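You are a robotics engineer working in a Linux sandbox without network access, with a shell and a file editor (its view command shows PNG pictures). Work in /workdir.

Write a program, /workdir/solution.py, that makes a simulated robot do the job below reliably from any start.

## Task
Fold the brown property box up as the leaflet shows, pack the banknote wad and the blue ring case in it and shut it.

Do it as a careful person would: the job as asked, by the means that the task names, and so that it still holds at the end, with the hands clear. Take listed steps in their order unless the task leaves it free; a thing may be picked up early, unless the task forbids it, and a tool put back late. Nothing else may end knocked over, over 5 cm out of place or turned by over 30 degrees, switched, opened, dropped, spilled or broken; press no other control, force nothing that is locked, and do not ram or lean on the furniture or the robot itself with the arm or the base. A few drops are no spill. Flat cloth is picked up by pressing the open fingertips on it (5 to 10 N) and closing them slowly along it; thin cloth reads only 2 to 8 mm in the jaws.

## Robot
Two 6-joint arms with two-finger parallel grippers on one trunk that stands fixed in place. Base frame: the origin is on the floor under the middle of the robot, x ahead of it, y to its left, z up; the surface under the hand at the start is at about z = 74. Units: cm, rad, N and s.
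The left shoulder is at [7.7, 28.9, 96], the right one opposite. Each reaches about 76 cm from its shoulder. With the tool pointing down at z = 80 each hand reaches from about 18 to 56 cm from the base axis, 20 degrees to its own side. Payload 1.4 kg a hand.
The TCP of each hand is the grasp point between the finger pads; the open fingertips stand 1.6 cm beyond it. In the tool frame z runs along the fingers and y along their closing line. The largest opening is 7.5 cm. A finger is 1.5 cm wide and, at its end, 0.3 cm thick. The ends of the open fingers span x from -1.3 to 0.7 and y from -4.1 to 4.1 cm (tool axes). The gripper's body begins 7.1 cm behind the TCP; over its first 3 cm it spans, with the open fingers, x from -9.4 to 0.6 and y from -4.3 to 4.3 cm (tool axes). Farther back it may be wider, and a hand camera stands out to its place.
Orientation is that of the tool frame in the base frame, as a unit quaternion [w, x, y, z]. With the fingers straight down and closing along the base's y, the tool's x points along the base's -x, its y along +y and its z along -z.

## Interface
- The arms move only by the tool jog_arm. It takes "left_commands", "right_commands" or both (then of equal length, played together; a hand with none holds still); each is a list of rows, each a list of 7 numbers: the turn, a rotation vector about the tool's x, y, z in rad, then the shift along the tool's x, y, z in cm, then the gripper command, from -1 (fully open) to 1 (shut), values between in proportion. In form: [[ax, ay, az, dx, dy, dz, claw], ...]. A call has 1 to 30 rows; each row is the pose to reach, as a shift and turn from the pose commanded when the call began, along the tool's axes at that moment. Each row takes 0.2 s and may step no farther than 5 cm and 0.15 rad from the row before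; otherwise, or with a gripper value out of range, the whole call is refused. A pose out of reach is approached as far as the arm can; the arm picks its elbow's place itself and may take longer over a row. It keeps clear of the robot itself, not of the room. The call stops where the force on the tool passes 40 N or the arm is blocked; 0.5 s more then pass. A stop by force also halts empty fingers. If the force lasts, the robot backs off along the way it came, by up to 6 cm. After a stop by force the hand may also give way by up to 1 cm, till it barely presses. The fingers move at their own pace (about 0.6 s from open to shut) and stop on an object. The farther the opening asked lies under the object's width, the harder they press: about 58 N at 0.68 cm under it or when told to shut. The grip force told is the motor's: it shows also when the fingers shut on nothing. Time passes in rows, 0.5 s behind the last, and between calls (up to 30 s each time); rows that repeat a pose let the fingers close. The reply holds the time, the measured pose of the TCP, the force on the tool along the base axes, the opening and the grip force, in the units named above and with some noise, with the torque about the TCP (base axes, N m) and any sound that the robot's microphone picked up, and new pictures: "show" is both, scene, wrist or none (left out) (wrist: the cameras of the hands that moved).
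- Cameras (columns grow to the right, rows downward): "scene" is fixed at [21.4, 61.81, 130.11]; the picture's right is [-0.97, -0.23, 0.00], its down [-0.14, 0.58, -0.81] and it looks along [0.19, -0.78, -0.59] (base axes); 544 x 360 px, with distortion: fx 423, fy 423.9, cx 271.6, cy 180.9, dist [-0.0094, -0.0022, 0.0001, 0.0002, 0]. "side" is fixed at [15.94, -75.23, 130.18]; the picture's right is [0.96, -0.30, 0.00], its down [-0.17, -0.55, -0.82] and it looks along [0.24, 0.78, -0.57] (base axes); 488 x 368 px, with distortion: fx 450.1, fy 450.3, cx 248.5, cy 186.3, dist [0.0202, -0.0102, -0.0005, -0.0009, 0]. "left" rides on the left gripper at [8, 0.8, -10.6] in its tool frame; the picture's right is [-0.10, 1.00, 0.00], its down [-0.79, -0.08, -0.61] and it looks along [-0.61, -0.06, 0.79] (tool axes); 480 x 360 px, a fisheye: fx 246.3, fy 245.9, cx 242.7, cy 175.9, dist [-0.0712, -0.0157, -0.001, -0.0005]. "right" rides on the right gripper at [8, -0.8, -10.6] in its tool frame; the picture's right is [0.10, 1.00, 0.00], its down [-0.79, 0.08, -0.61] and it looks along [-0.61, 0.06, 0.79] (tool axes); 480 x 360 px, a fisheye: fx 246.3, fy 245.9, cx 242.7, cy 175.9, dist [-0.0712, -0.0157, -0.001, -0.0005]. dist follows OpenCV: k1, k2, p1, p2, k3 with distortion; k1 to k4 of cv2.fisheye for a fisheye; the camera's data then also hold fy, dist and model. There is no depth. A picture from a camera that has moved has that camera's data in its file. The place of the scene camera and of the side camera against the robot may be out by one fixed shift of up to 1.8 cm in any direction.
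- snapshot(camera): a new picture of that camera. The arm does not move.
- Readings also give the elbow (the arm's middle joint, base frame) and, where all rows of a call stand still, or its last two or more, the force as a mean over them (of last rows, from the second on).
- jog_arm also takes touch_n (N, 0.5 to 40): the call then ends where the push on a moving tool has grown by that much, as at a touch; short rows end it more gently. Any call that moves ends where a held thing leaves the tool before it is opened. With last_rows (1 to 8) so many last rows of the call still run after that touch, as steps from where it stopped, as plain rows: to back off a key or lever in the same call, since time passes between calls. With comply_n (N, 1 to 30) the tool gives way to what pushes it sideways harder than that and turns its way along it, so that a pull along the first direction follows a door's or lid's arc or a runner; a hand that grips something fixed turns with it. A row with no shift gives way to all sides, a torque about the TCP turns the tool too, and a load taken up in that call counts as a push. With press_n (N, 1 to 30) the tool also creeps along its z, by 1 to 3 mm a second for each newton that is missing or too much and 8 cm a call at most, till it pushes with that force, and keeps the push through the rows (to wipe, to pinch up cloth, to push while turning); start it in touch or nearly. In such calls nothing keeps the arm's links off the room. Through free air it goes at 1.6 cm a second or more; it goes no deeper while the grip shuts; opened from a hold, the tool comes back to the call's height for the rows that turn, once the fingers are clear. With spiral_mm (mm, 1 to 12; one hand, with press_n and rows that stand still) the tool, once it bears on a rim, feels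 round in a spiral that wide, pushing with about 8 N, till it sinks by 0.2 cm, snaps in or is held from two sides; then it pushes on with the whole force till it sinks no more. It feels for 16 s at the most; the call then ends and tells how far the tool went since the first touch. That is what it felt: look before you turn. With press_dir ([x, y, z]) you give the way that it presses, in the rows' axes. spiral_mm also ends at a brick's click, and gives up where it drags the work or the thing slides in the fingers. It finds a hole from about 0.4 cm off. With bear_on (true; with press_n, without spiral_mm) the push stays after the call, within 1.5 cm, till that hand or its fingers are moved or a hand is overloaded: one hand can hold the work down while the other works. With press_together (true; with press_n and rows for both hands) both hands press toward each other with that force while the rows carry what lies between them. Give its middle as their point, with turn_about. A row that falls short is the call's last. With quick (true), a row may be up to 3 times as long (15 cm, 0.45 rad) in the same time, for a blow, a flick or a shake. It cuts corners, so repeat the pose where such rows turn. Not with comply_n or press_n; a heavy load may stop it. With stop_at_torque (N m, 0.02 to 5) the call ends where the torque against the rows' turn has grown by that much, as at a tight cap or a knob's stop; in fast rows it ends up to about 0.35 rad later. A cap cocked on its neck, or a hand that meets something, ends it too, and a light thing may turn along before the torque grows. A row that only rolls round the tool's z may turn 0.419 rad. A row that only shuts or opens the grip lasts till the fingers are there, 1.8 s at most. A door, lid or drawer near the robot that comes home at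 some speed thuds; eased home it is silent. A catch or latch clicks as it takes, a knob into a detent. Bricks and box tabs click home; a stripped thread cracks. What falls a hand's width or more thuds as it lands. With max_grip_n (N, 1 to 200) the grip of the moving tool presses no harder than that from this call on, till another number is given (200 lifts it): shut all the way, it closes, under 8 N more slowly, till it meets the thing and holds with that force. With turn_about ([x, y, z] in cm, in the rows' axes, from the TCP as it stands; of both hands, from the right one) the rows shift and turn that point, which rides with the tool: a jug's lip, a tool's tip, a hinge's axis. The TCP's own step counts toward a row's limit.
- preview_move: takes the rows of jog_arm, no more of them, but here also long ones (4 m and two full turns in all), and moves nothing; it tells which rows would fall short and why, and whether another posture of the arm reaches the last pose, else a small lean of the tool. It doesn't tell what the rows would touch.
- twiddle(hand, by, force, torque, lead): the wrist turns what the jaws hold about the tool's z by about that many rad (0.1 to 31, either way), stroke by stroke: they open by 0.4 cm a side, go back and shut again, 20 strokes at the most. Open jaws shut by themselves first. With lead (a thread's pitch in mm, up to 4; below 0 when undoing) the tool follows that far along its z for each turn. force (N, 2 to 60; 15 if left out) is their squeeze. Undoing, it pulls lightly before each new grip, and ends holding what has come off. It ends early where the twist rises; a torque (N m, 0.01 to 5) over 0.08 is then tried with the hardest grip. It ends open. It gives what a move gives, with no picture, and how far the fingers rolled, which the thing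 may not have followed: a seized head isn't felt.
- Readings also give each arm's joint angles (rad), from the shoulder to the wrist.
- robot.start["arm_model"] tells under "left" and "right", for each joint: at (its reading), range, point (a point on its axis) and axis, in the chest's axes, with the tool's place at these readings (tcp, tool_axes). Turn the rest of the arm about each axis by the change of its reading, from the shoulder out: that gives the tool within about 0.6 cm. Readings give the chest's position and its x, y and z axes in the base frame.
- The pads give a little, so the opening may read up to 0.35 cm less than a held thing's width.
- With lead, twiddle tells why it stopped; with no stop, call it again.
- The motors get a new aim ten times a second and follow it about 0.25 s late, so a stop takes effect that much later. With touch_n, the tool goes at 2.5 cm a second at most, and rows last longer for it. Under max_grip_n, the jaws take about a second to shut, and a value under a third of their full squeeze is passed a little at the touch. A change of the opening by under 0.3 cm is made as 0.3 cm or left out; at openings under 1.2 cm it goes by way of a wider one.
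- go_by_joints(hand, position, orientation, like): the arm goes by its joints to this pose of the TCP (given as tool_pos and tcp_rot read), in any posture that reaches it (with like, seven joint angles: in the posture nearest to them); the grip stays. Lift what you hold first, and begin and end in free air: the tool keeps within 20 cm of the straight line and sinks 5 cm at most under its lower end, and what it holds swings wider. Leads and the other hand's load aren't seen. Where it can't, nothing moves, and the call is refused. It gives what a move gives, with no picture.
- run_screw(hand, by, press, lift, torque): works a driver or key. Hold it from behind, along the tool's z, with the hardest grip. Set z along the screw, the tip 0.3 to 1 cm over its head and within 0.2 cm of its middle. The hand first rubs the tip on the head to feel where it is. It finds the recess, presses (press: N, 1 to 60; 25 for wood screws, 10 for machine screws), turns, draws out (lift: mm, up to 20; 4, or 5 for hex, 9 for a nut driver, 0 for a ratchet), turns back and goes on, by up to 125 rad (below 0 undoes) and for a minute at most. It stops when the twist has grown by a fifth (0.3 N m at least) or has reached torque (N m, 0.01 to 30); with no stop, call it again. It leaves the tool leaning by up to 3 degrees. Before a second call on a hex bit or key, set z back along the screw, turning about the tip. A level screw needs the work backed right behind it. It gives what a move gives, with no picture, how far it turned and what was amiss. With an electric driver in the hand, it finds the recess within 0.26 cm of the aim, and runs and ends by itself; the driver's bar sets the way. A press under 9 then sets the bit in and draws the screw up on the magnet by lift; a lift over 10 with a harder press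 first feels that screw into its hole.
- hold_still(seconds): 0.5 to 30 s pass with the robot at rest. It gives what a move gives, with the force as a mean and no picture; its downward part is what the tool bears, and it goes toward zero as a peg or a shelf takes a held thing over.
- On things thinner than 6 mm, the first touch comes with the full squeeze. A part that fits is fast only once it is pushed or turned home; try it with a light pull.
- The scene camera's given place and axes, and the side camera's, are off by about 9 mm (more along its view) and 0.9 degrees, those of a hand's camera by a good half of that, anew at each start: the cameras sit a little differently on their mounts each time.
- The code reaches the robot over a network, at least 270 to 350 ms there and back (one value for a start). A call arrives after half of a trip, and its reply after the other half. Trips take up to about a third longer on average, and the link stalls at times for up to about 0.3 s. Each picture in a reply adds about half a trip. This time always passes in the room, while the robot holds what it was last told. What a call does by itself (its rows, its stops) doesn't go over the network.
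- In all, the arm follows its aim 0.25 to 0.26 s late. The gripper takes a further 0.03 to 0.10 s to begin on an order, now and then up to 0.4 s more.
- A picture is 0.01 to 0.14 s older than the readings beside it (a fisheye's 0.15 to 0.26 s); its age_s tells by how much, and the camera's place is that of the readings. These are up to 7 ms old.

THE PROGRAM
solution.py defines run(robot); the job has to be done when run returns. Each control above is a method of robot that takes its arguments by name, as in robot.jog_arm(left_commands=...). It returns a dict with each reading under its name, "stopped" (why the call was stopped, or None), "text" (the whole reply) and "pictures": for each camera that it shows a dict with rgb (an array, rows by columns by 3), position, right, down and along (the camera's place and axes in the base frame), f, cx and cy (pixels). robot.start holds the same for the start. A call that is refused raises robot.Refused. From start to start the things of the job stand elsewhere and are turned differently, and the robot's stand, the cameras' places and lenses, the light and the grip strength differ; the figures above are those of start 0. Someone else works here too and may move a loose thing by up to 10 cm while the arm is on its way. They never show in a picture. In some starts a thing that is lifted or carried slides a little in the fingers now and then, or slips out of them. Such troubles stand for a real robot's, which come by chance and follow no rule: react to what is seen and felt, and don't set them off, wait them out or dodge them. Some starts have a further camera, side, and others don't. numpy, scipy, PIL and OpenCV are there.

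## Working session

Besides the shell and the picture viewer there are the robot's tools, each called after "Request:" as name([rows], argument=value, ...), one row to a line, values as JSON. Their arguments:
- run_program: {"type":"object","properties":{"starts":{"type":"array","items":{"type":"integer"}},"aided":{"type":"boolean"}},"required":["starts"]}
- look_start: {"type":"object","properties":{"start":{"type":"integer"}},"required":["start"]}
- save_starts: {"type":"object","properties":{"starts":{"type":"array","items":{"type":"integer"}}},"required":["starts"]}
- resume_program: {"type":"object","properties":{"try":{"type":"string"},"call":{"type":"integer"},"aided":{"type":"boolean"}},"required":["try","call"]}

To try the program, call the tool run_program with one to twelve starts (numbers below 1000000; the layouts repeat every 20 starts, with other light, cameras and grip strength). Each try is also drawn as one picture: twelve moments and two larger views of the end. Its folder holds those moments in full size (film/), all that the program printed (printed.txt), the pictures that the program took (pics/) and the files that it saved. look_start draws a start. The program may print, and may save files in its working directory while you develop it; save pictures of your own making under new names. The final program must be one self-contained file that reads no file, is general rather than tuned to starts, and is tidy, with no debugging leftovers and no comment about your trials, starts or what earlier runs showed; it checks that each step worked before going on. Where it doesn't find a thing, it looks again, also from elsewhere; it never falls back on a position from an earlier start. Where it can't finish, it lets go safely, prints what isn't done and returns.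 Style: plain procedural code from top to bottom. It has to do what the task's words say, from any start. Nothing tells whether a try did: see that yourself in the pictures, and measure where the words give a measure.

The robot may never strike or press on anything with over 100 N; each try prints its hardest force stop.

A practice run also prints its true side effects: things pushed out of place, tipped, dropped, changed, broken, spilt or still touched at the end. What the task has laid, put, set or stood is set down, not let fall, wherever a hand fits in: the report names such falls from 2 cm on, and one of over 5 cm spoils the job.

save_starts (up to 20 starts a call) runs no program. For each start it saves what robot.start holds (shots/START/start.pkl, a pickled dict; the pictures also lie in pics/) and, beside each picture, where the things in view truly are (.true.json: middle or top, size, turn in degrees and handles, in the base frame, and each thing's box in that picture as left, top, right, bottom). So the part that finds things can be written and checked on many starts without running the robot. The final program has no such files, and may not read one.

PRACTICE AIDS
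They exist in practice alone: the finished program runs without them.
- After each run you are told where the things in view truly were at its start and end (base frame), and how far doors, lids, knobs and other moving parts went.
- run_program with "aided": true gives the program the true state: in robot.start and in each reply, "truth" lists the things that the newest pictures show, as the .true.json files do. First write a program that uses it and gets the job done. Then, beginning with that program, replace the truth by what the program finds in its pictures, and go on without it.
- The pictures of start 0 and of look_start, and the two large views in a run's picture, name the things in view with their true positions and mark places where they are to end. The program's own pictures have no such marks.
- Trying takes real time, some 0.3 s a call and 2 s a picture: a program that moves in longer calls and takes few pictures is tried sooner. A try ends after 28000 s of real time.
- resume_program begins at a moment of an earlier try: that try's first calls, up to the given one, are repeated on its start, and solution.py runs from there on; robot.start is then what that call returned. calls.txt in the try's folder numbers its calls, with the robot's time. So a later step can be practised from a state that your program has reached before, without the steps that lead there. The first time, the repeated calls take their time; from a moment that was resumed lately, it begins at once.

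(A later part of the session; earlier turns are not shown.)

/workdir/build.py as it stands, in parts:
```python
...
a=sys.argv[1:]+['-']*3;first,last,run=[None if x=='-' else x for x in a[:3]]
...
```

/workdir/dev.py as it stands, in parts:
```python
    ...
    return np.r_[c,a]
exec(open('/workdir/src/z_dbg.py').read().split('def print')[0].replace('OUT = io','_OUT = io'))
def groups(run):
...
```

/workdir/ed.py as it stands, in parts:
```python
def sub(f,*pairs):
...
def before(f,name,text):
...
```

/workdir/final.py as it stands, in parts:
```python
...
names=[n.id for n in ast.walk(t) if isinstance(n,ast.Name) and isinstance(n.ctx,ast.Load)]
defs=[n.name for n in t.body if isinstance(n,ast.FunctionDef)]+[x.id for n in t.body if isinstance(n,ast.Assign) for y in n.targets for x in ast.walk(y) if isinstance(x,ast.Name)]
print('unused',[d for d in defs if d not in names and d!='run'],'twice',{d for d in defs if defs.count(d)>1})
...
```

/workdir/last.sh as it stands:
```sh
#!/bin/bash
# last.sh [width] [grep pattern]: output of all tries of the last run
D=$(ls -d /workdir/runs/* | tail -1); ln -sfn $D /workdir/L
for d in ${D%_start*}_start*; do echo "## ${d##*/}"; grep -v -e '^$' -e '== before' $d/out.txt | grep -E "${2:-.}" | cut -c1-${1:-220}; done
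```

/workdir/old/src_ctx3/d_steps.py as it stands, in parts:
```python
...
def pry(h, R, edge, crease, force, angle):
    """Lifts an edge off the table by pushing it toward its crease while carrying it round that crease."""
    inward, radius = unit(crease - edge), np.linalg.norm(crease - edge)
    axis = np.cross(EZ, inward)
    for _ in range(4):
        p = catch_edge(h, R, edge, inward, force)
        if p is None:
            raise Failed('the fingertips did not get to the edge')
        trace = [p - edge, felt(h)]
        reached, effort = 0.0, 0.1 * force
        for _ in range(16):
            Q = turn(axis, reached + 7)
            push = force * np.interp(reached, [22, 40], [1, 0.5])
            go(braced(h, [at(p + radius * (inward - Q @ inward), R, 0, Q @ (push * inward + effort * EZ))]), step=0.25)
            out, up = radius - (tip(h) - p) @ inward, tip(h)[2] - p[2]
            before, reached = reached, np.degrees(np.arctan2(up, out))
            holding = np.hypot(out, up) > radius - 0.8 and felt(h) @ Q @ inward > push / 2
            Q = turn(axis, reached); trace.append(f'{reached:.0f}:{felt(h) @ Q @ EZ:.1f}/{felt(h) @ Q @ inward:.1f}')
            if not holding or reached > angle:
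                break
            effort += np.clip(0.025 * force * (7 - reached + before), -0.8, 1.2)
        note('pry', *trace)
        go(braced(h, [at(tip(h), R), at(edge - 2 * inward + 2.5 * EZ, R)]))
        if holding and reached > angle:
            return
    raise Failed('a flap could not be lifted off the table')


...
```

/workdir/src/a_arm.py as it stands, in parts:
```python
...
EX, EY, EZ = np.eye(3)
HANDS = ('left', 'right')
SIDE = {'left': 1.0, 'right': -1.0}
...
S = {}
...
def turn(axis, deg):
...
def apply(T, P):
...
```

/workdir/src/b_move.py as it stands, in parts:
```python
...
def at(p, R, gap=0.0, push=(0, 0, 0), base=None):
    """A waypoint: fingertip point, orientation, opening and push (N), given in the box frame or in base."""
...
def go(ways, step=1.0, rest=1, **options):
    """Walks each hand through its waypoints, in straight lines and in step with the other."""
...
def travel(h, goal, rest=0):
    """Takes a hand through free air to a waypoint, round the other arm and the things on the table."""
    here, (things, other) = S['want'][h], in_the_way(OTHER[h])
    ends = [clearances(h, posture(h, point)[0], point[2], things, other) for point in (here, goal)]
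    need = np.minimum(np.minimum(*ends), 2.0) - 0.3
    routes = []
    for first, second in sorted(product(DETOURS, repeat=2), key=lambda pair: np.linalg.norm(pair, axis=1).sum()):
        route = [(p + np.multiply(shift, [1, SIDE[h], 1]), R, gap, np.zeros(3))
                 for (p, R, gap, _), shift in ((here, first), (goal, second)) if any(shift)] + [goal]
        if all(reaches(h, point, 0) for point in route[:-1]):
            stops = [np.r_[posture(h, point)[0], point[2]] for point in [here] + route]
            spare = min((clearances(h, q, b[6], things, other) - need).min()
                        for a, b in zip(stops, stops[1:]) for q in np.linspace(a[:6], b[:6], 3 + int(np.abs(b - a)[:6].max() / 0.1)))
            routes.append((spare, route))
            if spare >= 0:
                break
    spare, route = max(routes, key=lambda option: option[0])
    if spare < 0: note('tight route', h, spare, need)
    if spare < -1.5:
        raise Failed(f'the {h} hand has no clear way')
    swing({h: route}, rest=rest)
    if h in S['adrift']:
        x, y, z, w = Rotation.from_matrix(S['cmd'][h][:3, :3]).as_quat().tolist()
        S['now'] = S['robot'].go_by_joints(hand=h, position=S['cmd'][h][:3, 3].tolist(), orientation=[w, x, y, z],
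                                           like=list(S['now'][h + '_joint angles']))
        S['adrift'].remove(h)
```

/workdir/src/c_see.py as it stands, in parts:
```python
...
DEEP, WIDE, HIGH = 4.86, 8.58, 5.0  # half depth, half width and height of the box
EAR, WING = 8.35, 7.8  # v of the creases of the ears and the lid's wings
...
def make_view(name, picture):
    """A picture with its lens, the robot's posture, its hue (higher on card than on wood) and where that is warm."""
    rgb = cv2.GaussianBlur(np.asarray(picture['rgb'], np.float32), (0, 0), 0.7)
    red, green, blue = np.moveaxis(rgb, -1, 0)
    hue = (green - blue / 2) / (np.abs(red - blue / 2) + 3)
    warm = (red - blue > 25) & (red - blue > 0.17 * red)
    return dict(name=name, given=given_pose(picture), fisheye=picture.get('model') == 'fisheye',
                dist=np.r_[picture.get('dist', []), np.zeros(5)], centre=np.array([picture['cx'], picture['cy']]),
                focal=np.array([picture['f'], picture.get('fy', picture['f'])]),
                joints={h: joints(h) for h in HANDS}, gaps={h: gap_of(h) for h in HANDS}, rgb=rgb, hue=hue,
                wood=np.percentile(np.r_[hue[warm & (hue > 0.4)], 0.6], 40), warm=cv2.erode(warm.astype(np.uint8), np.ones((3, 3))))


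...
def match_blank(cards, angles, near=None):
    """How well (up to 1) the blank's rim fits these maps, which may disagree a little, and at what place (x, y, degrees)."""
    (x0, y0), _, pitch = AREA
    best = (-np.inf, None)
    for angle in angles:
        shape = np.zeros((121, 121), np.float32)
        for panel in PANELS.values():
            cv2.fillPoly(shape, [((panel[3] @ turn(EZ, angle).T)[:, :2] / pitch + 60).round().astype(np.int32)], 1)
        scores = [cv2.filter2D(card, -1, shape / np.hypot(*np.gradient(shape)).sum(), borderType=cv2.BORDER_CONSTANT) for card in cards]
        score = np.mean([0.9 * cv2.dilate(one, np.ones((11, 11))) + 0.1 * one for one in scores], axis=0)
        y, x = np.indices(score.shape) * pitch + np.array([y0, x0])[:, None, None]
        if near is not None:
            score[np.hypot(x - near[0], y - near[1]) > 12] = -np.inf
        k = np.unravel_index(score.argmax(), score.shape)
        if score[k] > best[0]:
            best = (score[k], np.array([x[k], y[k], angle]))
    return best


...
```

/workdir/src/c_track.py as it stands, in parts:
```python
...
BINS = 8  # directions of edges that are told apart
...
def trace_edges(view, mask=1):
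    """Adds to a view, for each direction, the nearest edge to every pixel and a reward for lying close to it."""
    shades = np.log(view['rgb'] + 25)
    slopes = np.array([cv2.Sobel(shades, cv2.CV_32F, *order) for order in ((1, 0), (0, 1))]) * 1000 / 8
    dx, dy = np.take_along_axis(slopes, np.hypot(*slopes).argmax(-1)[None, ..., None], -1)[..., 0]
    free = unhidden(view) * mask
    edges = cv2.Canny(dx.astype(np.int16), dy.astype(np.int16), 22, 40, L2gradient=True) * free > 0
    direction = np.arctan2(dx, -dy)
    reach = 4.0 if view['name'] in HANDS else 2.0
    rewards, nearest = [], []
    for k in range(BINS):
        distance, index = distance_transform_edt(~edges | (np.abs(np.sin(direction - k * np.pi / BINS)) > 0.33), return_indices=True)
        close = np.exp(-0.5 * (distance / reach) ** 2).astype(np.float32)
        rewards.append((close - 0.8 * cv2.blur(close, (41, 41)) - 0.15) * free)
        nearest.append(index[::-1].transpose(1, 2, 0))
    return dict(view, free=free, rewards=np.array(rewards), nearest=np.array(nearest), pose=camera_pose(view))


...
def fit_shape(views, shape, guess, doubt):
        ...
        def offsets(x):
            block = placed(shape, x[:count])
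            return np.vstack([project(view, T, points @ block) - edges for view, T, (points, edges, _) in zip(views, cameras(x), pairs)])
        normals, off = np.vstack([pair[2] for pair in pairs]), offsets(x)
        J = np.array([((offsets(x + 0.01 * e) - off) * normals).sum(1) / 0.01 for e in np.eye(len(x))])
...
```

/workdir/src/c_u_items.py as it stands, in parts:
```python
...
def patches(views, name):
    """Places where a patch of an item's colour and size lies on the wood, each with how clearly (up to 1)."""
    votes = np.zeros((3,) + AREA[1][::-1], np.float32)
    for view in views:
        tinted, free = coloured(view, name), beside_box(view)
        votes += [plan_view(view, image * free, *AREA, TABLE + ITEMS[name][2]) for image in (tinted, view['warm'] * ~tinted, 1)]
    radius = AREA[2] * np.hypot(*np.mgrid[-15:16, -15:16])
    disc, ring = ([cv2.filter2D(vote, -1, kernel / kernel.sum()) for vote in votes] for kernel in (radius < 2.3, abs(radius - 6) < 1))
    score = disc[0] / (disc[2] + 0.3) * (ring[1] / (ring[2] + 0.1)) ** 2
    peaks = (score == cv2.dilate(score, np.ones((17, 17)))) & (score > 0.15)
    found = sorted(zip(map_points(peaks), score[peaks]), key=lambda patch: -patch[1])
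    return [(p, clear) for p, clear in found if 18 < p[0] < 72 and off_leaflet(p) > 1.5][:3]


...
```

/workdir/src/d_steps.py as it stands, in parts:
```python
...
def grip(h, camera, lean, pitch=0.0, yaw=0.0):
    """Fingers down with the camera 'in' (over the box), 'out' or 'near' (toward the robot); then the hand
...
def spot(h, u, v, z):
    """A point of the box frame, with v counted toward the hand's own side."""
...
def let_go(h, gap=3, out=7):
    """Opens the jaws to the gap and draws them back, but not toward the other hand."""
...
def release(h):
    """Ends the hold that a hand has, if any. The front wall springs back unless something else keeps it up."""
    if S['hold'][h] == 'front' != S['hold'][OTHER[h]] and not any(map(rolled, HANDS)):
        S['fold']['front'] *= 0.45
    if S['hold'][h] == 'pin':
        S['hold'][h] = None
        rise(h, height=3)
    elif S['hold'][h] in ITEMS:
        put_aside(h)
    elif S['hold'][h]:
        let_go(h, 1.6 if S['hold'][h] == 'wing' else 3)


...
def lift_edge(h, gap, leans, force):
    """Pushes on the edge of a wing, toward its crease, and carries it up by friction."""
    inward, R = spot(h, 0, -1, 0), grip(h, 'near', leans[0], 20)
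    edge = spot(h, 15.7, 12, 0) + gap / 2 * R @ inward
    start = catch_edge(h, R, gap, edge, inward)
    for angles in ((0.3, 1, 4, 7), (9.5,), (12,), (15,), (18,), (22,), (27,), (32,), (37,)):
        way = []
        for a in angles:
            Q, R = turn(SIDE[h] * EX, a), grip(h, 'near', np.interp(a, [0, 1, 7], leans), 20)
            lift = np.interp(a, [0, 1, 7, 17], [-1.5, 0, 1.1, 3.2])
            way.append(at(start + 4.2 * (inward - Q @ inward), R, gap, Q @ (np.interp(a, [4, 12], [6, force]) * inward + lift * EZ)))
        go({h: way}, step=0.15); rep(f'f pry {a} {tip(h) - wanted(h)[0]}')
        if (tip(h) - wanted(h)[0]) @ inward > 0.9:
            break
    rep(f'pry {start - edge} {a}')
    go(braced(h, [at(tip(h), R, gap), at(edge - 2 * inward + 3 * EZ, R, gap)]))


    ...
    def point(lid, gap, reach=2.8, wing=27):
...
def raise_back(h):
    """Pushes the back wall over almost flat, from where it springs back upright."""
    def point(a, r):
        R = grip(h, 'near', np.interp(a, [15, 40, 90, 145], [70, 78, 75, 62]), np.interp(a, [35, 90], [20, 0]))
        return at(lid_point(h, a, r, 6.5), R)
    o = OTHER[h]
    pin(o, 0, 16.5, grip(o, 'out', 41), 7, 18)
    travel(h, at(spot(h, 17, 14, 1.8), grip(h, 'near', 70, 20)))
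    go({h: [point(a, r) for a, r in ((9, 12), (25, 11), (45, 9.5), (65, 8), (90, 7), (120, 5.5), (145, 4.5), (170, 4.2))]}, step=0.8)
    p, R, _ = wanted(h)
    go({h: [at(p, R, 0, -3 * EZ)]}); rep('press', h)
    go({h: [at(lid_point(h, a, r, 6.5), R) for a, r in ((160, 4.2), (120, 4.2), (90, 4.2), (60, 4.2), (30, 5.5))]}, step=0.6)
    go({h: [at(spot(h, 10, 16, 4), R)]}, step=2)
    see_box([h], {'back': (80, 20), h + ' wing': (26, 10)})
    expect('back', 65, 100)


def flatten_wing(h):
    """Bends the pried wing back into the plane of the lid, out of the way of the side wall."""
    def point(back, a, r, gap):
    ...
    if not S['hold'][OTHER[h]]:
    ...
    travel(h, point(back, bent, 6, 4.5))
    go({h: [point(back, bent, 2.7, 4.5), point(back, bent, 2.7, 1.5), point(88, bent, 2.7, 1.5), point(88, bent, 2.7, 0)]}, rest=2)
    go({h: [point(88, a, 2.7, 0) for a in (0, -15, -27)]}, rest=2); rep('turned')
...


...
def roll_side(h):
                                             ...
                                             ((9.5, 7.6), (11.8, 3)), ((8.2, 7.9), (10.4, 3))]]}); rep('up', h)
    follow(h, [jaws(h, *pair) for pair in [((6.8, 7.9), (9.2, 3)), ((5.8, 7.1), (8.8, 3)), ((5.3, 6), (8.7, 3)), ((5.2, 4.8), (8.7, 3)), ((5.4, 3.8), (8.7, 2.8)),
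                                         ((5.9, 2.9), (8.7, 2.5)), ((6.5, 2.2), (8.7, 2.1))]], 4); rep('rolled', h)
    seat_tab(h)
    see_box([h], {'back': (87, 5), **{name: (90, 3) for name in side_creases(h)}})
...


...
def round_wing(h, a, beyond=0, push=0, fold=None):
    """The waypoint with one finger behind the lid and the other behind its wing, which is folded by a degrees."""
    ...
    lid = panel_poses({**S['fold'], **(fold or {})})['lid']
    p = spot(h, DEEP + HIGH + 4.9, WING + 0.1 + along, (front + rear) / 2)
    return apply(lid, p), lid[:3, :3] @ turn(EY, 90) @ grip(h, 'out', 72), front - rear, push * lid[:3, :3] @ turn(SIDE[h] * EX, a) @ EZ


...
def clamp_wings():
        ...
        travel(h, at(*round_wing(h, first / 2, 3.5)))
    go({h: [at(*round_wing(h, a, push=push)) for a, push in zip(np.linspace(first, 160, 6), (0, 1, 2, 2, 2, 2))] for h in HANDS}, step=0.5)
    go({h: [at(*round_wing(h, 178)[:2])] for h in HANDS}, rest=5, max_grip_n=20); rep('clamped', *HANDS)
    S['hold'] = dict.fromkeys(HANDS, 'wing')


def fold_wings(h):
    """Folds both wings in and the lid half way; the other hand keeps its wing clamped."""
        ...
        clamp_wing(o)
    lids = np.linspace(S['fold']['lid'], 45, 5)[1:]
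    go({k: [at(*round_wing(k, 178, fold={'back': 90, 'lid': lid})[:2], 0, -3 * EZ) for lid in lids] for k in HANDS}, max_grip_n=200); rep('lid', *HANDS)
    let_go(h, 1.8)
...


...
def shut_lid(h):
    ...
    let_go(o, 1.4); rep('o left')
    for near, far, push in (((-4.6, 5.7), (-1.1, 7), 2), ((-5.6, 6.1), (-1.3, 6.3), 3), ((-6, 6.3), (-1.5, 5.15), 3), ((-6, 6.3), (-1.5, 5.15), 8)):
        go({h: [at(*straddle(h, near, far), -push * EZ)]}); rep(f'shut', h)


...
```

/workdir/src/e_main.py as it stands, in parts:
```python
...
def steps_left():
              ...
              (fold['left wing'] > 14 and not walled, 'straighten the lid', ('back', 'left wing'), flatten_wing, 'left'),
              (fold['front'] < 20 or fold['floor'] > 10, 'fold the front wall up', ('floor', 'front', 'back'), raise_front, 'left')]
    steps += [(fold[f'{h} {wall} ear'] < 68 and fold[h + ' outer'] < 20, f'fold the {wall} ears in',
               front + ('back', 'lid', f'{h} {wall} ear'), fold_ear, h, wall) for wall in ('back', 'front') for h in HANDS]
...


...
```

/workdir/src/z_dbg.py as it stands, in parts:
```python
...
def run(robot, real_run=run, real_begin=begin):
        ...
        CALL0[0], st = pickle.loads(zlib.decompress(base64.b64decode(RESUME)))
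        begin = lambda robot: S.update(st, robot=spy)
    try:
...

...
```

```bash
cd /workdir && sed -i 's/defs=\[n.name for n in t.body if isinstance(n,ast.FunctionDef)\]/defs=[n.name for n in t.body if isinstance(n,(ast.FunctionDef,ast.ClassDef))]/' final.py && cat > _e.py <<'EOF'
from ed import *
sub('b_move.py',"""                        for a, b in zip(stops, stops[1:]) for q in np.linspace(a[:6]""","""                        for a, b in zip(stops, stops[1:])
                        for q in np.linspace(a[:6]""")
sub('c_see.py',"0.6], 40), warm=","0.6], 40),\n                warm=",
"""        scores = [cv2.filter2D(card, -1, shape / np.hypot(*np.gradient(shape)).sum(), b""","""        shape /= np.hypot(*np.gradient(shape)).sum()
        scores = [cv2.filter2D(card, -1, shape, b""")
sub('c_track.py',"""        distance, index = distance_transform_edt(~edges | (np.abs(np.sin(direction - k * np.pi / BINS)) > 0.33), return_indices=True)
""","""        askew = np.abs(np.sin(direction - k * np.pi / BINS)) > 0.33
        distance, index = distance_transform_edt(~edges | askew, return_indices=True)
""","- edges for view, T, (points","- edges\n                              for view, T, (points")
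sub('c_u_items.py',"for vote in votes] for kernel in","for vote in votes]\n                  for kernel in")
sub('d_steps.py',"""            lift = np.interp(a, [0, 1, 7, 17], [-1.5, 0, 1.1, 3.2])
""","""            push, lift = np.interp(a, [4, 12], [6, force]), np.interp(a, [0, 1, 7, 17], [-1.5, 0, 1.1, 3.2])
""","Q @ (np.interp(a, [4, 12], [6, force]) * inward","Q @ (push * inward",
"""    go({h: [point(a, r) for a, r in ((9, 12), (25, 11), (45, 9.5), (65, 8), (90, 7), (120, 5.5), (145, 4.5), (170, 4.2))]}, step=0.8)
""","""    sweep = [(9, 12), (25, 11), (45, 9.5), (65, 8), (90, 7), (120, 5.5), (145, 4.5), (170, 4.2)]
    go({h: [point(a, r) for a, r in sweep]}, step=0.8)
""","[point(back, bent, 2.7, 4.5), point(back, bent, 2.7, 1.5), point(88, bent, 2.7, 1.5), point(88, bent, 2.7, 0)]",
"[point(a, bent, 2.7, gap) for a, gap in ((back, 4.5), (back, 1.5), (88, 1.5), (88, 0))]",
"""((5.3, 6), (8.7, 3)), ((5.2, 4.8), (8.7, 3)), ((5.4, 3.8), (8.7, 2.8)),
                                         ((5.9, 2.9), (8.7, 2.5)), ((6.5""","""((5.3, 6), (8.7, 3)),
                                           ((5.2, 4.8), (8.7, 3)), ((5.4, 3.8), (8.7, 2.8)), ((5.9, 2.9), (8.7, 2.5)),
                                           ((6.5""",
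"""    p = spot(h, DEEP + HIGH + 4.9, WING + 0.1 + along, (front + rear) / 2)
    return apply(lid, p), lid[:3, :3] @ turn(EY, 90) @ grip(h, 'out', 72), front - rear, push * lid[:3, :3] @ turn(SIDE[h] * EX, a) @ EZ
""","""    p, R = spot(h, DEEP + HIGH + 4.9, WING + 0.1 + along, (front + rear) / 2), lid[:3, :3]
    return apply(lid, p), R @ turn(EY, 90) @ grip(h, 'out', 72), front - rear, push * R @ turn(SIDE[h] * EX, a) @ EZ
""",
"""    go({h: [at(*round_wing(h, a, push=push)) for a, push in zip(np.linspace(first, 160, 6), (0, 1, 2, 2, 2, 2))] for h in HANDS}, step=0.5)
""","""    sweep = list(zip(np.linspace(first, 160, 6), (0, 1, 2, 2, 2, 2)))
    go({h: [at(*round_wing(h, a, push=push)) for a, push in sweep] for h in HANDS}, step=0.5)
""",
"""    lids = np.linspace(S['fold']['lid'], 45, 5)[1:]
    go({k: [at(*round_wing(k, 178, fold={'back': 90, 'lid': lid})[:2], 0, -3 * EZ) for lid in lids]""",
"""    folds = [{'back': 90, 'lid': lid} for lid in np.linspace(S['fold']['lid'], 45, 5)[1:]]
    go({k: [at(*round_wing(k, 178, fold=fold)[:2], 0, -3 * EZ) for fold in folds]""",
"((-5.6, 6.1), (-1.3, 6.3), 3), ((-6","((-5.6, 6.1), (-1.3, 6.3), 3),\n                            ((-6")
sub('e_main.py',"('floor', 'front', 'back'), raise_front","('floor', 'front', 'back'),\n               raise_front")
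EOF
python3 _e.py; ./final.py; INJECT="seat over lid" ./build.py roll_side_l - 072_start34
```

```text
unused [] twice set()
block_shape undefined set() unused {'angles'}
lines 1948 long []
resume 072_start34 call 324
```

```bash
cd /workdir && python3 - <<'EOF'
from ed import *
sub('z_dbg.py',"        begin = lambda","        st['packed'] = st['packed'] or {}\n        begin = lambda")
EOF
INJECT="seat over lid" ./build.py roll_side_l - 072_start34
```

```text
resume 072_start34 call 324
```

Request:
resume_program(try="072_start34", call=324, aided=true)

```text
start 34: the program ran to its end; ended at 1508 s after 250 calls; force stops 0; side effects: none; picture: runs/074_start34/film.png
truly, at the start (base frame, cm): brown property box middle [35.3, -15.0, 74.1], turned -109.0 degrees; banknote wad middle [47.6, 11.7, 74.9], turned -168.0 degrees; brown property box inside top [35.6, -15.1, 74.2], turned -109.0 degrees; blue ring case middle [43.6, -44.7, 75.2], turned 83.0 degrees; brown property box right inner wall middle [29.9, -30.6, 74.1], turned to -0.0 degrees (shut 90.0, open 0.0); brown property box right wall top middle [30.8, -28.0, 74.1], turned to -0.0 degrees (shut 90.0, open 0.0); brown property box right outer wall middle [31.7, -25.4, 74.1], turned to -0.0 degrees (shut 90.0, open 0.0); brown property box right back ear middle [38.7, -27.1, 74.1], turned to 0.0 degrees (shut 90.0, open 0.0); brown property box right front ear middle [25.1, -22.5, 74.1], turned to -0.0 degrees (shut 90.0, open 0.0); brown property box right lid wing middle [46.1, -28.8, 74.1], turned to 0.0 degrees (shut 90.0, open 0.0)
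truly, at the end (base frame, cm): brown property box middle [46.4, -5.7, 74.1], turned -159.0 degrees; banknote wad middle [49.7, -4.7, 75.1], turned -160.0 degrees; brown property box inside top [46.6, -6.0, 74.2], turned -159.0 degrees; blue ring case middle [43.6, -7.2, 75.4], turned 21.0 degrees; brown property box right lid wing middle [39.8, -9.0, 82.2], turned to 103.3 degrees (shut 90.0, open 0.0); brown property box right wall top middle [38.6, -8.7, 79.1], turned to 87.0 degrees (shut 90.0, open 0.0); brown property box right outer wall middle [38.4, -8.8, 76.6], turned to 89.5 degrees (shut 90.0, open 0.0); brown property box right inner wall middle [38.9, -8.6, 76.7], turned to 92.1 degrees (shut 90.0, open 0.0); brown property box lid middle [47.2, -7.7, 83.1], turned to 33.1 degrees (shut 90.0, open 0.0); brown property box back wall middle [48.2, -10.2, 76.6], turned to 90.2 degrees (shut 90.0, open 0.0); brown property box tuck flap middle [45.5, -3.3, 87.1], turned to 55.0 degrees (shut 90.0, open 0.0); brown property box front wall middle [44.6, -1.1, 76.6], turned to 89.4 degrees (shut 90.0, open 0.0); brown property box left lid wing middle [53.5, -3.6, 82.2], turned to 103.2 degrees (shut 90.0, open 0.0); brown property box left wall top middle [54.2, -2.6, 79.1], turned to 95.1 degrees (shut 90.0, open 0.0); brown property box left inner wall middle [54.0, -2.7, 76.6], turned to 84.0 degrees (shut 90.0, open 0.0); brown property box left outer wall middle [54.4, -2.5, 76.6], turned to 89.5 degrees (shut 90.0, open 0.0)
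truly, parts that move: brown property box right inner wall turns from 90 (shut) to 0 (open) degrees: -0 at the start, -0 to 115.1 on the way, 92.1 at the end; brown property box right wall top turns from 90 (shut) to 0 (open) degrees: -0 at the start, -0.3 to 87.5 on the way, 87 at the end; brown property box right outer wall turns from 90 (shut) to 0 (open) degrees: -0 at the start, -0.1 to 90.6 on the way, 89.5 at the end; brown property box right back ear turns from 90 (shut) to 0 (open) degrees: 0 at the start, -14.5 to 172 on the way, 89.4 at the end; brown property box right front ear turns from 90 (shut) to 0 (open) degrees: -0 at the start, -0 to 168.5 on the way, 89.4 at the end; brown property box right lid wing turns from 90 (shut) to 0 (open) degrees: 0 at the start, -0.4 to 172 on the way, 103.3 at the end; brown property box front wall turns from 90 (shut) to 0 (open) degrees: 0 at the start, 0 to 89.5 on the way, 89.4 at the end; brown property box back wall turns from 90 (shut) to 0 (open) degrees: -0 at the start, -0 to 148.7 on the way, 90.2 at the end
```

```bash
cd /workdir && ./last.sh 230 | grep -v '\] f ' | head -120
```

```text
## 074_start34
[326] pinched box [38.2, 0.1, 74.1] y0 t0 RBE=89.4 RI=93.3 RO=89.4 | r tip [-4.97 -3.97  2.56] err [-0.05  0.03  0.08] gap 0.15
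[333] see q0.89 front=89~1 back=88~1 err [0.09 0.04 0.73] 
[338] up LI=5.5 LO=89.7 LT=6.2 | l tip [-1.51  9.45  5.39] err [-0.01  0.15 -0.06] gap 5.25
[345] rolled  | l tip [-1.55  7.45  2.23] err [ 0.34 -0.16  0.35] gap 2.22
[346] INJECT seat
Trying to roll the left wall in: injected.
[346] inject:2122 < seat_tab:1715 < roll_side:1744
[355] see q0.89 front=89~1 back=88~1 LO=52~1 LT=46~10 LI=40~10 LFE=96~1 LBE=97~2 RFE=79~2 err [ 0.16 -0.06  0.22] LI+15 LFE+7 LBE+8 WRONG
[361] see q0.87 front=88~1 back=89~1 err [ 0.07 -0.04  0.61] LT-14 LI+14
[366] up box [38.1, 0.0, 74.2] y0 t2 LO=62.9 LT=58.9 | l tip [-1.58  9.39  5.4 ] err [-0.08  0.09 -0.05] gap 5.28
[373] rolled  | l tip [-1.49  7.43  2.32] err [ 0.22 -0.09  0.28] gap 2.22
[380] >> ['heard: click']
[380] seated -14 
[386] see q0.92 back=91~1 err [0.07 0.01 0.49] 
[391] item banknote wad [44.99 39.76 92.65] [44.64 39.7  92.64] 0.79 0.24 [-0.86 -0.4   0.64]
[394] grip box [38.1, 0.1, 74.1] y0 t0  | l tip [ 7.18 40.14  0.53] err [-0.03 -0.06 -0.07] gap 5.16
[401] see q0.90  err [0.13 0.13 0.3 ] 
[403] INJECT over
[405] fell (array([  0.37,   2.94, -89.86]), 75.1, 0)
Trying to pack the banknote wad: it slipped from the fingers.
[405] carry:1278 < set_down:1303 < pack:1354
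[417] see q0.92 lid=-0~1 err [0.19 0.1  0.14] 
[423] item banknote wad [37.47 -3.88] [36.54 -4.49 -0.25] 0.53 1.0 [-1.96 -7.49 89.75]
[423] item banknote wad [37.47 -0.38] [37.11  1.73 69.42] 0.53 0.92 [ -1.39  -1.27 -20.58]
[423] item banknote wad [37.48  3.12] [37.43  2.44 84.5 ] 0.77 0.96 [-1.07 -0.56 -5.5 ]
[427] item ring case [ 42.74 -44.88  -6.9 ] [ 42.64 -45.01  -7.93] 0.79 1.0 [-0.96 -0.31 -0.93]
[430] grip  | r tip [  5.13 -44.6    0.54] err [-0.14  0.03 -0.06] gap 4.56
[437] see q0.90  err [0.13 0.   0.39] LT-6 RFE-12
[440] down  | r tip [ 0.03 -3.46  0.59] err [-0.07  0.03 -0.01] gap 4.56
[442] packed (array([ 0.62, -3.5 , 90.88]), 75.4, 0)
[445] pinched lid=-0.3 | r tip [ 4.94 -6.99  8.9 ] err [-0.06  0.01 -0.1 ] gap 0.12
[452] see q0.91 back=89~1 err [ 0.2   0.06 -0.05] RFE-14
[463] clamped box [38.7, 0.3, 74.1] y1 t0 LW=172 | l tip [ 4.76  5.68 10.08] err [-0.26  0.07  0.03] gap 0.39
[470] see q0.91 lid=-4~1 err [ 0.33  0.1  -0.3 ] LT-6
[481] clamped lid=-3 RW=172 | r tip [ 4.86 -5.73  9.83] err [-0.27 -0.12 -0.21] gap 0.42
[482] lid box [38.7, 0.2, 74.1] y0 t0 back=90.6 lid=44.4 | l tip [0.95 5.58 8.37] err [-0.37 -0.03 -0.21] gap 0.36 | r tip [ 1.01 -5.74  8.28] err [-0.31 -0.13 -0.31] gap 0.36
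[488] see q0.86 lid=46~1 LW=108~2 err [ 0.23 -0.09  0.22] LI+6
[496] see q0.89 lid=44~1 err [ 0.23 -0.01  0.28] LT-7 LI+6
[499] tuck 25 box [41.8, 4.6, 74.1] y14 t0 LW=103 tuck=32.1 | l tip [-2.56  2.5  13.34] err [-0.24 -0.   -0.22] gap 5.58
[500] tuck 50 lid=45.9 tuck=53.5 | l tip [-2.52  2.56 12.  ] err [-0.07  0.06 -0.23] gap 5.88
[501] tuck 75 tuck=76.4 | l tip [-2.2   2.74 10.63] err [ 0.07  0.24 -0.21] gap 5.58
[502] tuck 95 tuck=98.3 | l tip [-1.66  2.73  9.79] err [ 0.27  0.23 -0.07] gap 4.77
[503] tuck 114 tuck=115 | l tip [-1.24  2.71  9.31] err [0.24 0.21 0.13] gap 3.9
[504] lid 54 box [41.9, 4.7, 74.1] y14 t0 back=91.4 lid=53.6 | l tip [-1.77  2.72  8.27] err [0.28 0.22 0.12] gap 3.9 | r tip [ 0.62 -5.62  7.82] err [-0.05 -0.02 -0.16] gap 0.36
[505] lid 62 lid=61.7 | l tip [-2.28  2.7   7.13] err [ 0.14  0.2  -0.03] gap 3.9 | r tip [ 0.24 -5.58  7.18] err [-0.05  0.01 -0.19] gap 0.36
[506] lid 69 box [41.9, 4.6, 74.1] y14 t0 lid=68.4 | l tip [-2.41  2.73  6.07] err [ 0.23  0.23 -0.19] gap 3.9 | r tip [ 0.03 -5.64  6.62] err [-0.01 -0.04 -0.18] gap 0.36
[506] INJECT lid
Trying to shut the lid: injected.
[506] inject:2122 < shut_lid:1840 < close_box:1863
[520] see q0.41 lid=12~2 tuck=-9~2 LW=164~2 RW=171~2 err [-6.39 12.13 95.79] lid-19 tuck-64 LI+8 LW+61 RW+68 WRONG
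[524] see q0.45 lid=65~1 tuck=6~1 LW=104~3 RW=156~2 err [ 1.53 16.2  88.76] lid+33 tuck-49 LI+11 RW+53 WRONG
Trying to shut the lid: the box was lost from view.
[524] see_box:1000 < recover:1929
[536] see q0.47 lid=88~1 tuck=74~2 LW=66~3 RW=124~4 err [-7.71 11.26 85.52] lid+56 tuck+19 LT-7 LI+6 LW-38 RW+20 WRONG
[540] see q0.50 lid=48~1 tuck=-5~1 LW=160~1 RW=162~1 err [ 2.8  13.43 72.28] lid+15 tuck-60 LT-6 LI+7 LW+56 RW+59 WRONG
Trying to shut the lid: the box was lost from view.
[540] see_box:1000 < recover:1929
[552] see q0.42 lid=-6~2 tuck=15~2 LW=163~2 RW=87~1 err [-7.6  11.14 85.33] lid-39 tuck-40 LI+9 LW+60 RFE-12 RW-17 WRONG
[556] see q0.44 lid=4~2 tuck=12~2 LW=23~2 RW=84~1 err [-6.87 11.62 82.49] lid-29 tuck-43 LI+8 LW-80 RW-19 WRONG
Trying to shut the lid: the box was lost from view.
[556] see_box:1000 < recover:1929
[568] see q0.40 lid=24~2 tuck=9~1 LW=149~1 RW=95~1 err [-7.55 11.14 85.25] lid-9 tuck-46 LI+9 LW+46 RFE-8 RW-9 WRONG
[572] see q0.41 lid=92~1 tuck=66~2 LW=58~3 RW=87~2 err [-7.63 11.1  85.32] lid+59 tuck+11 LT-7 LI+6 LW-45 RW-17 WRONG
Trying to shut the lid: the box was lost from view.
[572] see_box:1000 < recover:1929
Not done: shut the lid.
[574] END cpu 367 
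```

```bash
cd /workdir && cat tr.py; python3 tr.py 074_start34 181 192 | cut -c1-250
```

```text
# tr.py run from to : per call tips in the true box frame, and folds
import sys
from dev import *
import glob
run=sorted(glob.glob(f'/workdir/runs/{sys.argv[1]}*'))[-1]
L=pickle.load(open(run+'/log.pkl','rb'))
cks=sorted((pickle.load(open(f,'rb')) for f in glob.glob(run+'/ck_*.pkl')),key=lambda c:c[0])
c0=cks[0][0];a,b=int(sys.argv[2]),int(sys.argv[3]);hs=[h for h in HANDS if len(sys.argv)<5 or h[0] in sys.argv[4]]
S.update([c for c in cks if c[0]<=a][-1][1]);old={}
for i,e in enumerate(L):
    n=c0+i+1
    if 'S' in e: S.update(pickle.loads(e['S']))
    if a<=n<=b and e['call']!='snapshot':
        S['now']=e;T={t['name']:t for t in e.get('truth') or []}
        f={''.join(w[0] for w in k[19:].split()).upper():t['now'] for k,t in T.items() if 'moves' in t}
        bx=T.get('brown property box',{})
        print(n,*[f"{h[0]} {tip(h)} g{gap_of(h)} F{np.array(e[h+'_force'])}" for h in hs],bx.get('centre'),bx.get('yaw'),bx.get('tilt'),{k:v for k,v in f.items() if abs(v-old.get(k,0))>.5})
        old.update(f)Traceback (most recent call last):
  File "/workdir/tr.py", line 9, in <module>
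    S.update([c for c in cks if c[0]<=a][-1][1]);old={}
             ~~~~~~~~~~~~~~~~~~~~~~~~~~~^^^^
IndexError: list index out of range
```

```bash
cd /workdir && python3 tr.py 074_start34 505 516 | cut -c1-250; grep -c . runs/074_start34/calls.txt; ls runs/074_start34/film
```

```text
505 l [-1.93  2.8   7.17] g3.9 F[-1.4  0.3  2. ] r [ 0.26 -5.49  7.14] g0.36 F[ 2.1 -1.8  7.2] [41.9, 4.7, 74.1] -76.0 0 {'RLW': 172.0, 'RWT': 85.7, 'TF': 115.0, 'RIW': 93.4, 'ROW': 89.5, 'L': 61.7, 'LLW': 103.3, 'LWT': 95.2, 'FW': 89.5, 'LIW': 84.0,
506 l [-2.08  2.84  6.1 ] g3.9 F[-0.5 -0.6  2.3] r [ 0.04 -5.53  6.57] g0.36 F[ 4.  -0.2  7.2] [41.9, 4.6, 74.1] -76.0 0 {'L': 68.4}
507 l [-6.17  5.48 11.34] g3.87 F[ 4.  -2.7 -0.8] r [ 0.04 -5.53  6.57] g0.36 F[ 2.8 -0.2  6.2] [41.9, 4.6, 74.1] -76.0 0 {'TF': 103.1}
508 l [-6.17  5.48 11.34] g3.87 F[ 3.  -2.2 -0.9] r [ -1.72 -12.48   7.7 ] g1.56 F[ 1.1  1.8 -2.7] [42.1, -2.3, 74.1] -83.0 0 {'RLW': 157.9, 'L': 56.2, 'TF': 66.6}
509 l [-4.59 29.22 14.87] g7.47 F[-4.1 -0.6 -1.1] r [ -1.7  -12.56   7.71] g1.56 F[ 0.7  1.8 -2.8] [42.1, -2.3, 74.1] -83.0 0 {}
510 l [-4.55 29.2  14.93] g7.47 F[-4.2  0.1 -1.6] r [-20.4  -30.79  15.2 ] g7.47 F[ 0.2  0.7 -2.1] [43.6, -12.6, 74.1] -123.0 0 {'RLW': 103.5, 'RWT': 87.0, 'RIW': 92.1, 'TF': 65.4, 'L': 34.2}
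511 l [-2.37 10.73 14.53] g7.47 F[ 2.9  0.3 -1. ] r [-20.42 -30.79  15.16] g7.47 F[-0.2 -0.2 -1.7] [43.6, -12.6, 74.1] -123.0 0 {}
512 l [-2.37 10.73 14.53] g7.47 F[2.6 0.7 0.9] r [-7.37 -7.83 14.59] g7.47 F[ 0.7 -1.4  2. ] [43.9, -7.6, 74.1] -148.0 0 {'TF': 61.4, 'L': 30.6}
574
00_0s.png
01_66s.png
02_126s.png
03_220s.png
04_341s.png
05_531s.png
06_733s.png
07_891s.png
08_1014s.png
09_1142s.png
10_1342s.png
11_1508s.png
```

```bash
cd /workdir && cat > _e.py <<'EOF'
from ed import *
sub('d_steps.py',"""    elif S['hold'][h]:
        let_go(h, 1.6 if S['hold'][h] == 'wing' else 3)
""","""    elif S['hold'][h] == 'wing':
        unclamp_wing(h)
    elif S['hold'][h]:
        let_go(h)
""")
before('d_steps.py','fold_wings','''
def unclamp_wing(h):
    """Lets a clamped wing spring back along its arc, so that it does not drag the box after the hand."""
    S['hold'][h] = None
    go({h: [at(*round_wing(h, a)) for a in (178, 155, 135, 112, 90, 70)] + [at(*round_wing(h, 35, 3.5))]}, max_grip_n=200)
''')
EOF
python3 _e.py; export OMP_NUM_THREADS=1 OPENBLAS_NUM_THREADS=1; INJECT="lid" ./dry.py 45,56; ./build.py
```

```text
room*10,arm,slab,table,hand,box,things
== 45 moves,rows [345, 3229]
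l fold_wings:1803<close_box:1869 [-0.3 14.1  2.6  3.5 10.6  9.  15.1]
l let_go:1198<fold_wings:1804 [-0.3 14.1  2.9  3.5 10.6  9.  15.9]
r unclamp_wing:1787<release:1212 [ 0.3 15.4 10.3  2.8 10.5  9.   0. ]
r travel:440<clear_hands:1928<recover:1935 [ 0.9 37.9 12.5  3.  30.   5.   0.7]
r travel:440<clamp_wings:1777<fold_wings:1794 [ 0.5 26.  16.2  2.4 21.2  3.9  0. ]
l clamp_wings:1779<fold_wings:1794 [-0.4 13.8  2.4  2.7 10.2  9.  18.3]
r clamp_wings:1779<fold_wings:1794 [ 1.  13.8 16.8  2.7 10.3  9.   0. ]
l clamp_wings:1780<fold_wings:1794 [ 0.3 13.9  3.9  3.5 10.3  9.  18.3]
Trying to shut the lid: injected.
The box is folded, packed and shut.
== 56 moves,rows [340, 3203]
r unclamp_wing:1787<release:1212 [ 0.3 13.5  9.6  2.8 10.5  9.  24.6]
Trying to shut the lid: injected.
The box is folded, packed and shut.
```

Request:
run_program(starts=[100,101,22,103,25,107,108,30,112,115,116,118], aided=true)

```text
start 100: the program ran to its end; ended at 1056 s after 471 calls; force stops 0; side effects: none; picture: runs/075_start100/film.png
truly, at the start (base frame, cm): brown property box middle [30.4, -4.3, 74.1], turned -96.0 degrees; banknote wad middle [39.2, 22.2, 74.9], turned 134.0 degrees; brown property box inside top [30.8, -4.4, 74.2], turned -96.0 degrees; blue ring case middle [37.3, -38.3, 75.2], turned 83.0 degrees; brown property box right inner wall middle [28.5, -20.7, 74.1], turned to -0.0 degrees (shut 90.0, open 0.0); brown property box right wall top middle [28.8, -18.1, 74.1], turned to -0.0 degrees (shut 90.0, open 0.0); brown property box right outer wall middle [29.1, -15.4, 74.1], turned to -0.0 degrees (shut 90.0, open 0.0); brown property box right back ear middle [36.3, -15.5, 74.1], turned to 0.0 degrees (shut 90.0, open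 0.0); brown property box right front ear middle [22.1, -13.9, 74.1], turned to -0.0 degrees (shut 90.0, open 0.0); brown property box right lid wing middle [43.9, -15.5, 74.1], turned to 0.0 degrees (shut 90.0, open 0.0); brown property box left front ear middle [24.4, 6.8, 74.1], turned to -0.0 degrees (shut 90.0, open 0.0); brown property box left outer wall middle [31.6, 6.7, 74.1], turned to -0.0 degrees (shut 90.0, open 0.0); brown property box left wall top middle [31.9, 9.4, 74.1], turned to -0.0 degrees (shut 90.0, open 0.0); brown property box left inner wall middle [32.2, 12.0, 74.1], turned to -0.0 degrees (shut 90.0, open 0.0); brown property box front wall middle [23.1, -3.5, 74.1], turned to 0.0 degrees (shut 90.0, open 0.0); brown property box back wall middle [37.7, -5.2, 74.1], turned to -0.0 degrees (shut 90.0, open 0.0)
truly, at the end (base frame, cm): brown property box left wall top middle [39.4, 12.2, 79.1], turned to 90.5 degrees (shut 90.0, open 0.0); brown property box left outer wall middle [39.4, 12.5, 76.6], turned to 89.5 degrees (shut 90.0, open 0.0); brown property box left inner wall middle [39.5, 12.0, 76.7], turned to 88.7 degrees (shut 90.0, open 0.0); brown property box left lid wing middle [39.6, 11.2, 77.1], turned to 103.3 degrees (shut 90.0, open 0.0); brown property box lid middle [41.3, 4.1, 78.9], turned to 91.2 degrees (shut 90.0, open 0.0); brown property box front wall middle [36.6, 3.0, 76.6], turned to 89.2 degrees (shut 90.0, open 0.0); brown property box tuck flap middle [36.8, 3.0, 76.5], turned to 88.2 degrees (shut 90.0, open 0.0); brown property box right wall top middle [43.3, -4.1, 79.1], turned to 84.4 degrees (shut 90.0, open 0.0); brown property box right outer wall middle [43.3, -4.3, 76.6], turned to 89.5 degrees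 (shut 90.0, open 0.0); brown property box back wall middle [46.0, 5.2, 76.6], turned to 91.2 degrees (shut 90.0, open 0.0); brown property box right inner wall middle [43.2, -3.8, 76.7], turned to 94.7 degrees (shut 90.0, open 0.0); brown property box right lid wing middle [43.0, -3.1, 77.1], turned to 103.3 degrees (shut 90.0, open 0.0)
truly, parts that move: brown property box right inner wall turns from 90 (shut) to 0 (open) degrees: -0 at the start, -0 to 109.4 on the way, 94.7 at the end; brown property box right wall top turns from 90 (shut) to 0 (open) degrees: -0 at the start, -0.3 to 89 on the way, 84.4 at the end; brown property box right outer wall turns from 90 (shut) to 0 (open) degrees: -0 at the start, -0.1 to 90.6 on the way, 89.5 at the end; brown property box right back ear turns from 90 (shut) to 0 (open) degrees: 0 at the start, -14.8 to 168.4 on the way, 89.4 at the end; brown property box right front ear turns from 90 (shut) to 0 (open) degrees: -0 at the start, -0 to 167.5 on the way, 89.4 at the end; brown property box right lid wing turns from 90 (shut) to 0 (open) degrees: 0 at the start, -0.3 to 172 on the way, 103.3 at the end; brown property box left front ear turns from 90 (shut) to 0 (open) degrees: -0 at the start, -0 to 167.1 on the way, 89.4 at the end; brown property box left outer wall turns from 90 (shut) to 0 (open) degrees: -0 at the start, -0 to 90.5 on the way, 89.5 at the end

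start 101: the program ran to its end; ended at 1027 s after 473 calls; force stops 0; side effects: none; picture: runs/075_start101/film.png
truly, at the start (base frame, cm): brown property box middle [38.3, 1.5, 74.1], turned -107.0 degrees; banknote wad middle [44.1, 24.2, 74.9], turned -63.0 degrees; brown property box inside top [38.7, 1.4, 74.2], turned -107.0 degrees; blue ring case middle [49.2, -31.3, 75.2], turned 62.0 degrees; brown property box left front ear middle [34.6, 13.6, 74.1], turned to -0.0 degrees (shut 90.0, open 0.0); brown property box front wall middle [31.4, 3.7, 74.1], turned to 0.0 degrees (shut 90.0, open 0.0); brown property box left outer wall middle [41.7, 12.1, 74.1], turned to -0.0 degrees (shut 90.0, open 0.0); brown property box left wall top middle [42.5, 14.7, 74.1], turned to -0.0 degrees (shut 90.0, open 0.0); brown property box left inner wall middle [43.3, 17.2, 74.1], turned to -0.0 degrees (shut 90.0, open 0.0); brown property box left back ear middle [48.3, 9.3, 74.1], turned to 0.0 degrees (shut 90.0, open 0.0); brown property box right front ear middle [28.4, -6.3, 74.1], turned to -0.0 degrees (shut 90.0, open 0.0); brown property box back wall middle [45.4, -0.7, 74.1], turned to -0.0 degrees (shut 90.0, open 0.0); brown property box right outer wall middle [35.0, -9.1, 74.1], turned to -0.0 degrees (shut 90.0, open 0.0); brown property box left lid wing middle [55.3, 6.2, 74.1], turned to 0.0 degrees (shut 90.0, open 0.0); brown property box right wall top middle [34.2, -11.7, 74.1], turned to -0.0 degrees (shut 90.0, open 0.0); brown property box right back ear middle [42.1, -10.6, 74.1], turned to 0.0 degrees (shut 90.0, open 0.0)
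truly, at the end (base frame, cm): brown property box left wall top middle [39.6, 13.0, 79.1], turned to 91.5 degrees (shut 90.0, open 0.0); brown property box left outer wall middle [39.6, 13.2, 76.6], turned to 89.5 degrees (shut 90.0, open 0.0); brown property box left inner wall middle [39.7, 12.7, 76.7], turned to 87.7 degrees (shut 90.0, open 0.0); brown property box left lid wing middle [39.8, 12.0, 77.1], turned to 103.3 degrees (shut 90.0, open 0.0); brown property box lid middle [41.5, 4.9, 78.9], turned to 91.3 degrees (shut 90.0, open 0.0); brown property box front wall middle [36.7, 3.7, 76.6], turned to 89.3 degrees (shut 90.0, open 0.0); brown property box tuck flap middle [36.9, 3.8, 76.5], turned to 88.2 degrees (shut 90.0, open 0.0); brown property box right wall top middle [43.4, -3.3, 79.1], turned to 86.5 degrees (shut 90.0, open 0.0); brown property box right outer wall middle [43.5, -3.5, 76.6], turned to 89.5 degrees (shut 90.0, open 0.0); brown property box right inner wall middle [43.3, -3.0, 76.7], turned to 92.6 degrees (shut 90.0, open 0.0)
truly, parts that move: brown property box left front ear turns from 90 (shut) to 0 (open) degrees: -0 at the start, -0 to 168.3 on the way, 89.4 at the end; brown property box front wall turns from 90 (shut) to 0 (open) degrees: 0 at the start, 0 to 89.5 on the way, 89.3 at the end; brown property box left outer wall turns from 90 (shut) to 0 (open) degrees: -0 at the start, -0 to 90.5 on the way, 89.5 at the end; brown property box left wall top turns from 90 (shut) to 0 (open) degrees: -0 at the start, -0 to 102 on the way, 91.5 at the end; brown property box left inner wall turns from 90 (shut) to 0 (open) degrees: -0 at the start, -0 to 108.4 on the way, 87.7 at the end; brown property box left back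 ear turns from 90 (shut) to 0 (open) degrees: 0 at the start, -13.6 to 170.9 on the way, 89.5 at the end; brown property box right front ear turns from 90 (shut) to 0 (open) degrees: -0 at the start, -0 to 171 on the way, 89.4 at the end; brown property box back wall turns from 90 (shut) to 0 (open) degrees: -0 at the start, -0.1 to 148.5 on the way, 91.2 at the end

start 22: the program ran to its end; ended at 1360 s after 555 calls; force stops 2, the hardest at 40 N; side effects: pb notes is still touched; picture: runs/075_start22/film.png
truly, at the start (base frame, cm): brown property box middle [42.1, -11.2, 74.1], turned -115.0 degrees; banknote wad middle [58.1, 13.2, 74.9], turned 170.0 degrees; brown property box inside top [42.5, -11.4, 74.2], turned -115.0 degrees; blue ring case middle [55.9, -44.2, 75.2], turned 71.0 degrees; brown property box right inner wall middle [35.2, -26.2, 74.1], turned to -0.0 degrees (shut 90.0, open 0.0); brown property box right wall top middle [36.3, -23.8, 74.1], turned to -0.0 degrees (shut 90.0, open 0.0); brown property box right outer wall middle [37.5, -21.3, 74.1], turned to -0.0 degrees (shut 90.0, open 0.0); brown property box right back ear middle [44.3, -23.7, 74.1], turned to 0.0 degrees (shut 90.0, open 0.0)
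truly, at the end (base frame, cm): brown property box middle [41.6, -29.3, 74.1], turned -106.0 degrees; banknote wad middle [44.1, -19.3, 79.9], turned 80.0 degrees; brown property box inside top [42.0, -29.5, 74.2], turned -106.0 degrees; blue ring case middle [55.9, -44.2, 75.2], turned 71.0 degrees; brown property box left wall top middle [43.8, -21.4, 79.1], turned to 93.0 degrees (shut 90.0, open 0.0); brown property box left front ear middle [41.1, -20.6, 76.5], turned to 90.1 degrees (shut 90.0, open 0.0); brown property box left outer wall middle [43.9, -21.1, 76.6], turned to 90.5 degrees (shut 90.0, open 0.0); brown property box left inner wall middle [43.8, -21.6, 76.6], turned to 86.1 degrees (shut 90.0, open 0.0); brown property box left lid wing middle [47.5, -23.0, 84.2], turned to 91.7 degrees (shut 90.0, open 0.0); brown property box front wall middle [36.9, -28.0, 76.6], turned to 89.4 degrees (shut 90.0, open 0.0); brown property box back wall middle [46.3, -30.7, 76.6], turned to 89.3 degrees (shut 90.0, open 0.0); brown property box lid middle [47.2, -30.9, 83.8], turned to -9.7 degrees (shut 90.0, open 0.0); brown property box tuck flap middle [48.4, -31.2, 90.6], turned to -0.0 degrees (shut 90.0, open 0.0); brown property box right wall top middle [39.4, -37.4, 79.1], turned to 86.1 degrees (shut 90.0, open 0.0); brown property box right inner wall middle [39.4, -37.1, 76.7], turned to 93.1 degrees (shut 90.0, open 0.0); brown property box right outer wall middle [39.3, -37.6, 76.6], turned to 89.4 degrees (shut 90.0, open 0.0)
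truly, parts that move: brown property box right inner wall turns from 90 (shut) to 0 (open) degrees: -0 at the start, -0 to 114.5 on the way, 93.1 at the end; brown property box right wall top turns from 90 (shut) to 0 (open) degrees: -0 at the start, -0.3 to 88 on the way, 86.1 at the end; brown property box right outer wall turns from 90 (shut) to 0 (open) degrees: -0 at the start, -0 to 90.6 on the way, 89.4 at the end; brown property box right back ear turns from 90 (shut) to 0 (open) degrees: 0 at the start, -12.2 to 168.4 on the way, 89.4 at the end; brown property box right front ear turns from 90 (shut) to 0 (open) degrees: -0 at the start, -0 to 168.9 on the way, 89.4 at the end; brown property box front wall turns from 90 (shut) to 0 (open) degrees: 0 at the start, 0 to 89.4 on the way, 89.4 at the end; brown property box back wall turns from 90 (shut) to 0 (open) degrees: -0 at the start, -0 to 147.7 on the way, 89.3 at the end; brown property box left front ear turns from 90 (shut) to 0 (open) degrees: -0 at the start, -0 to 171.7 on the way, 90.1 at the end

start 103: the program ran to its end; ended at 1036 s after 483 calls; force stops 0; side effects: none; picture: runs/075_start103/film.png
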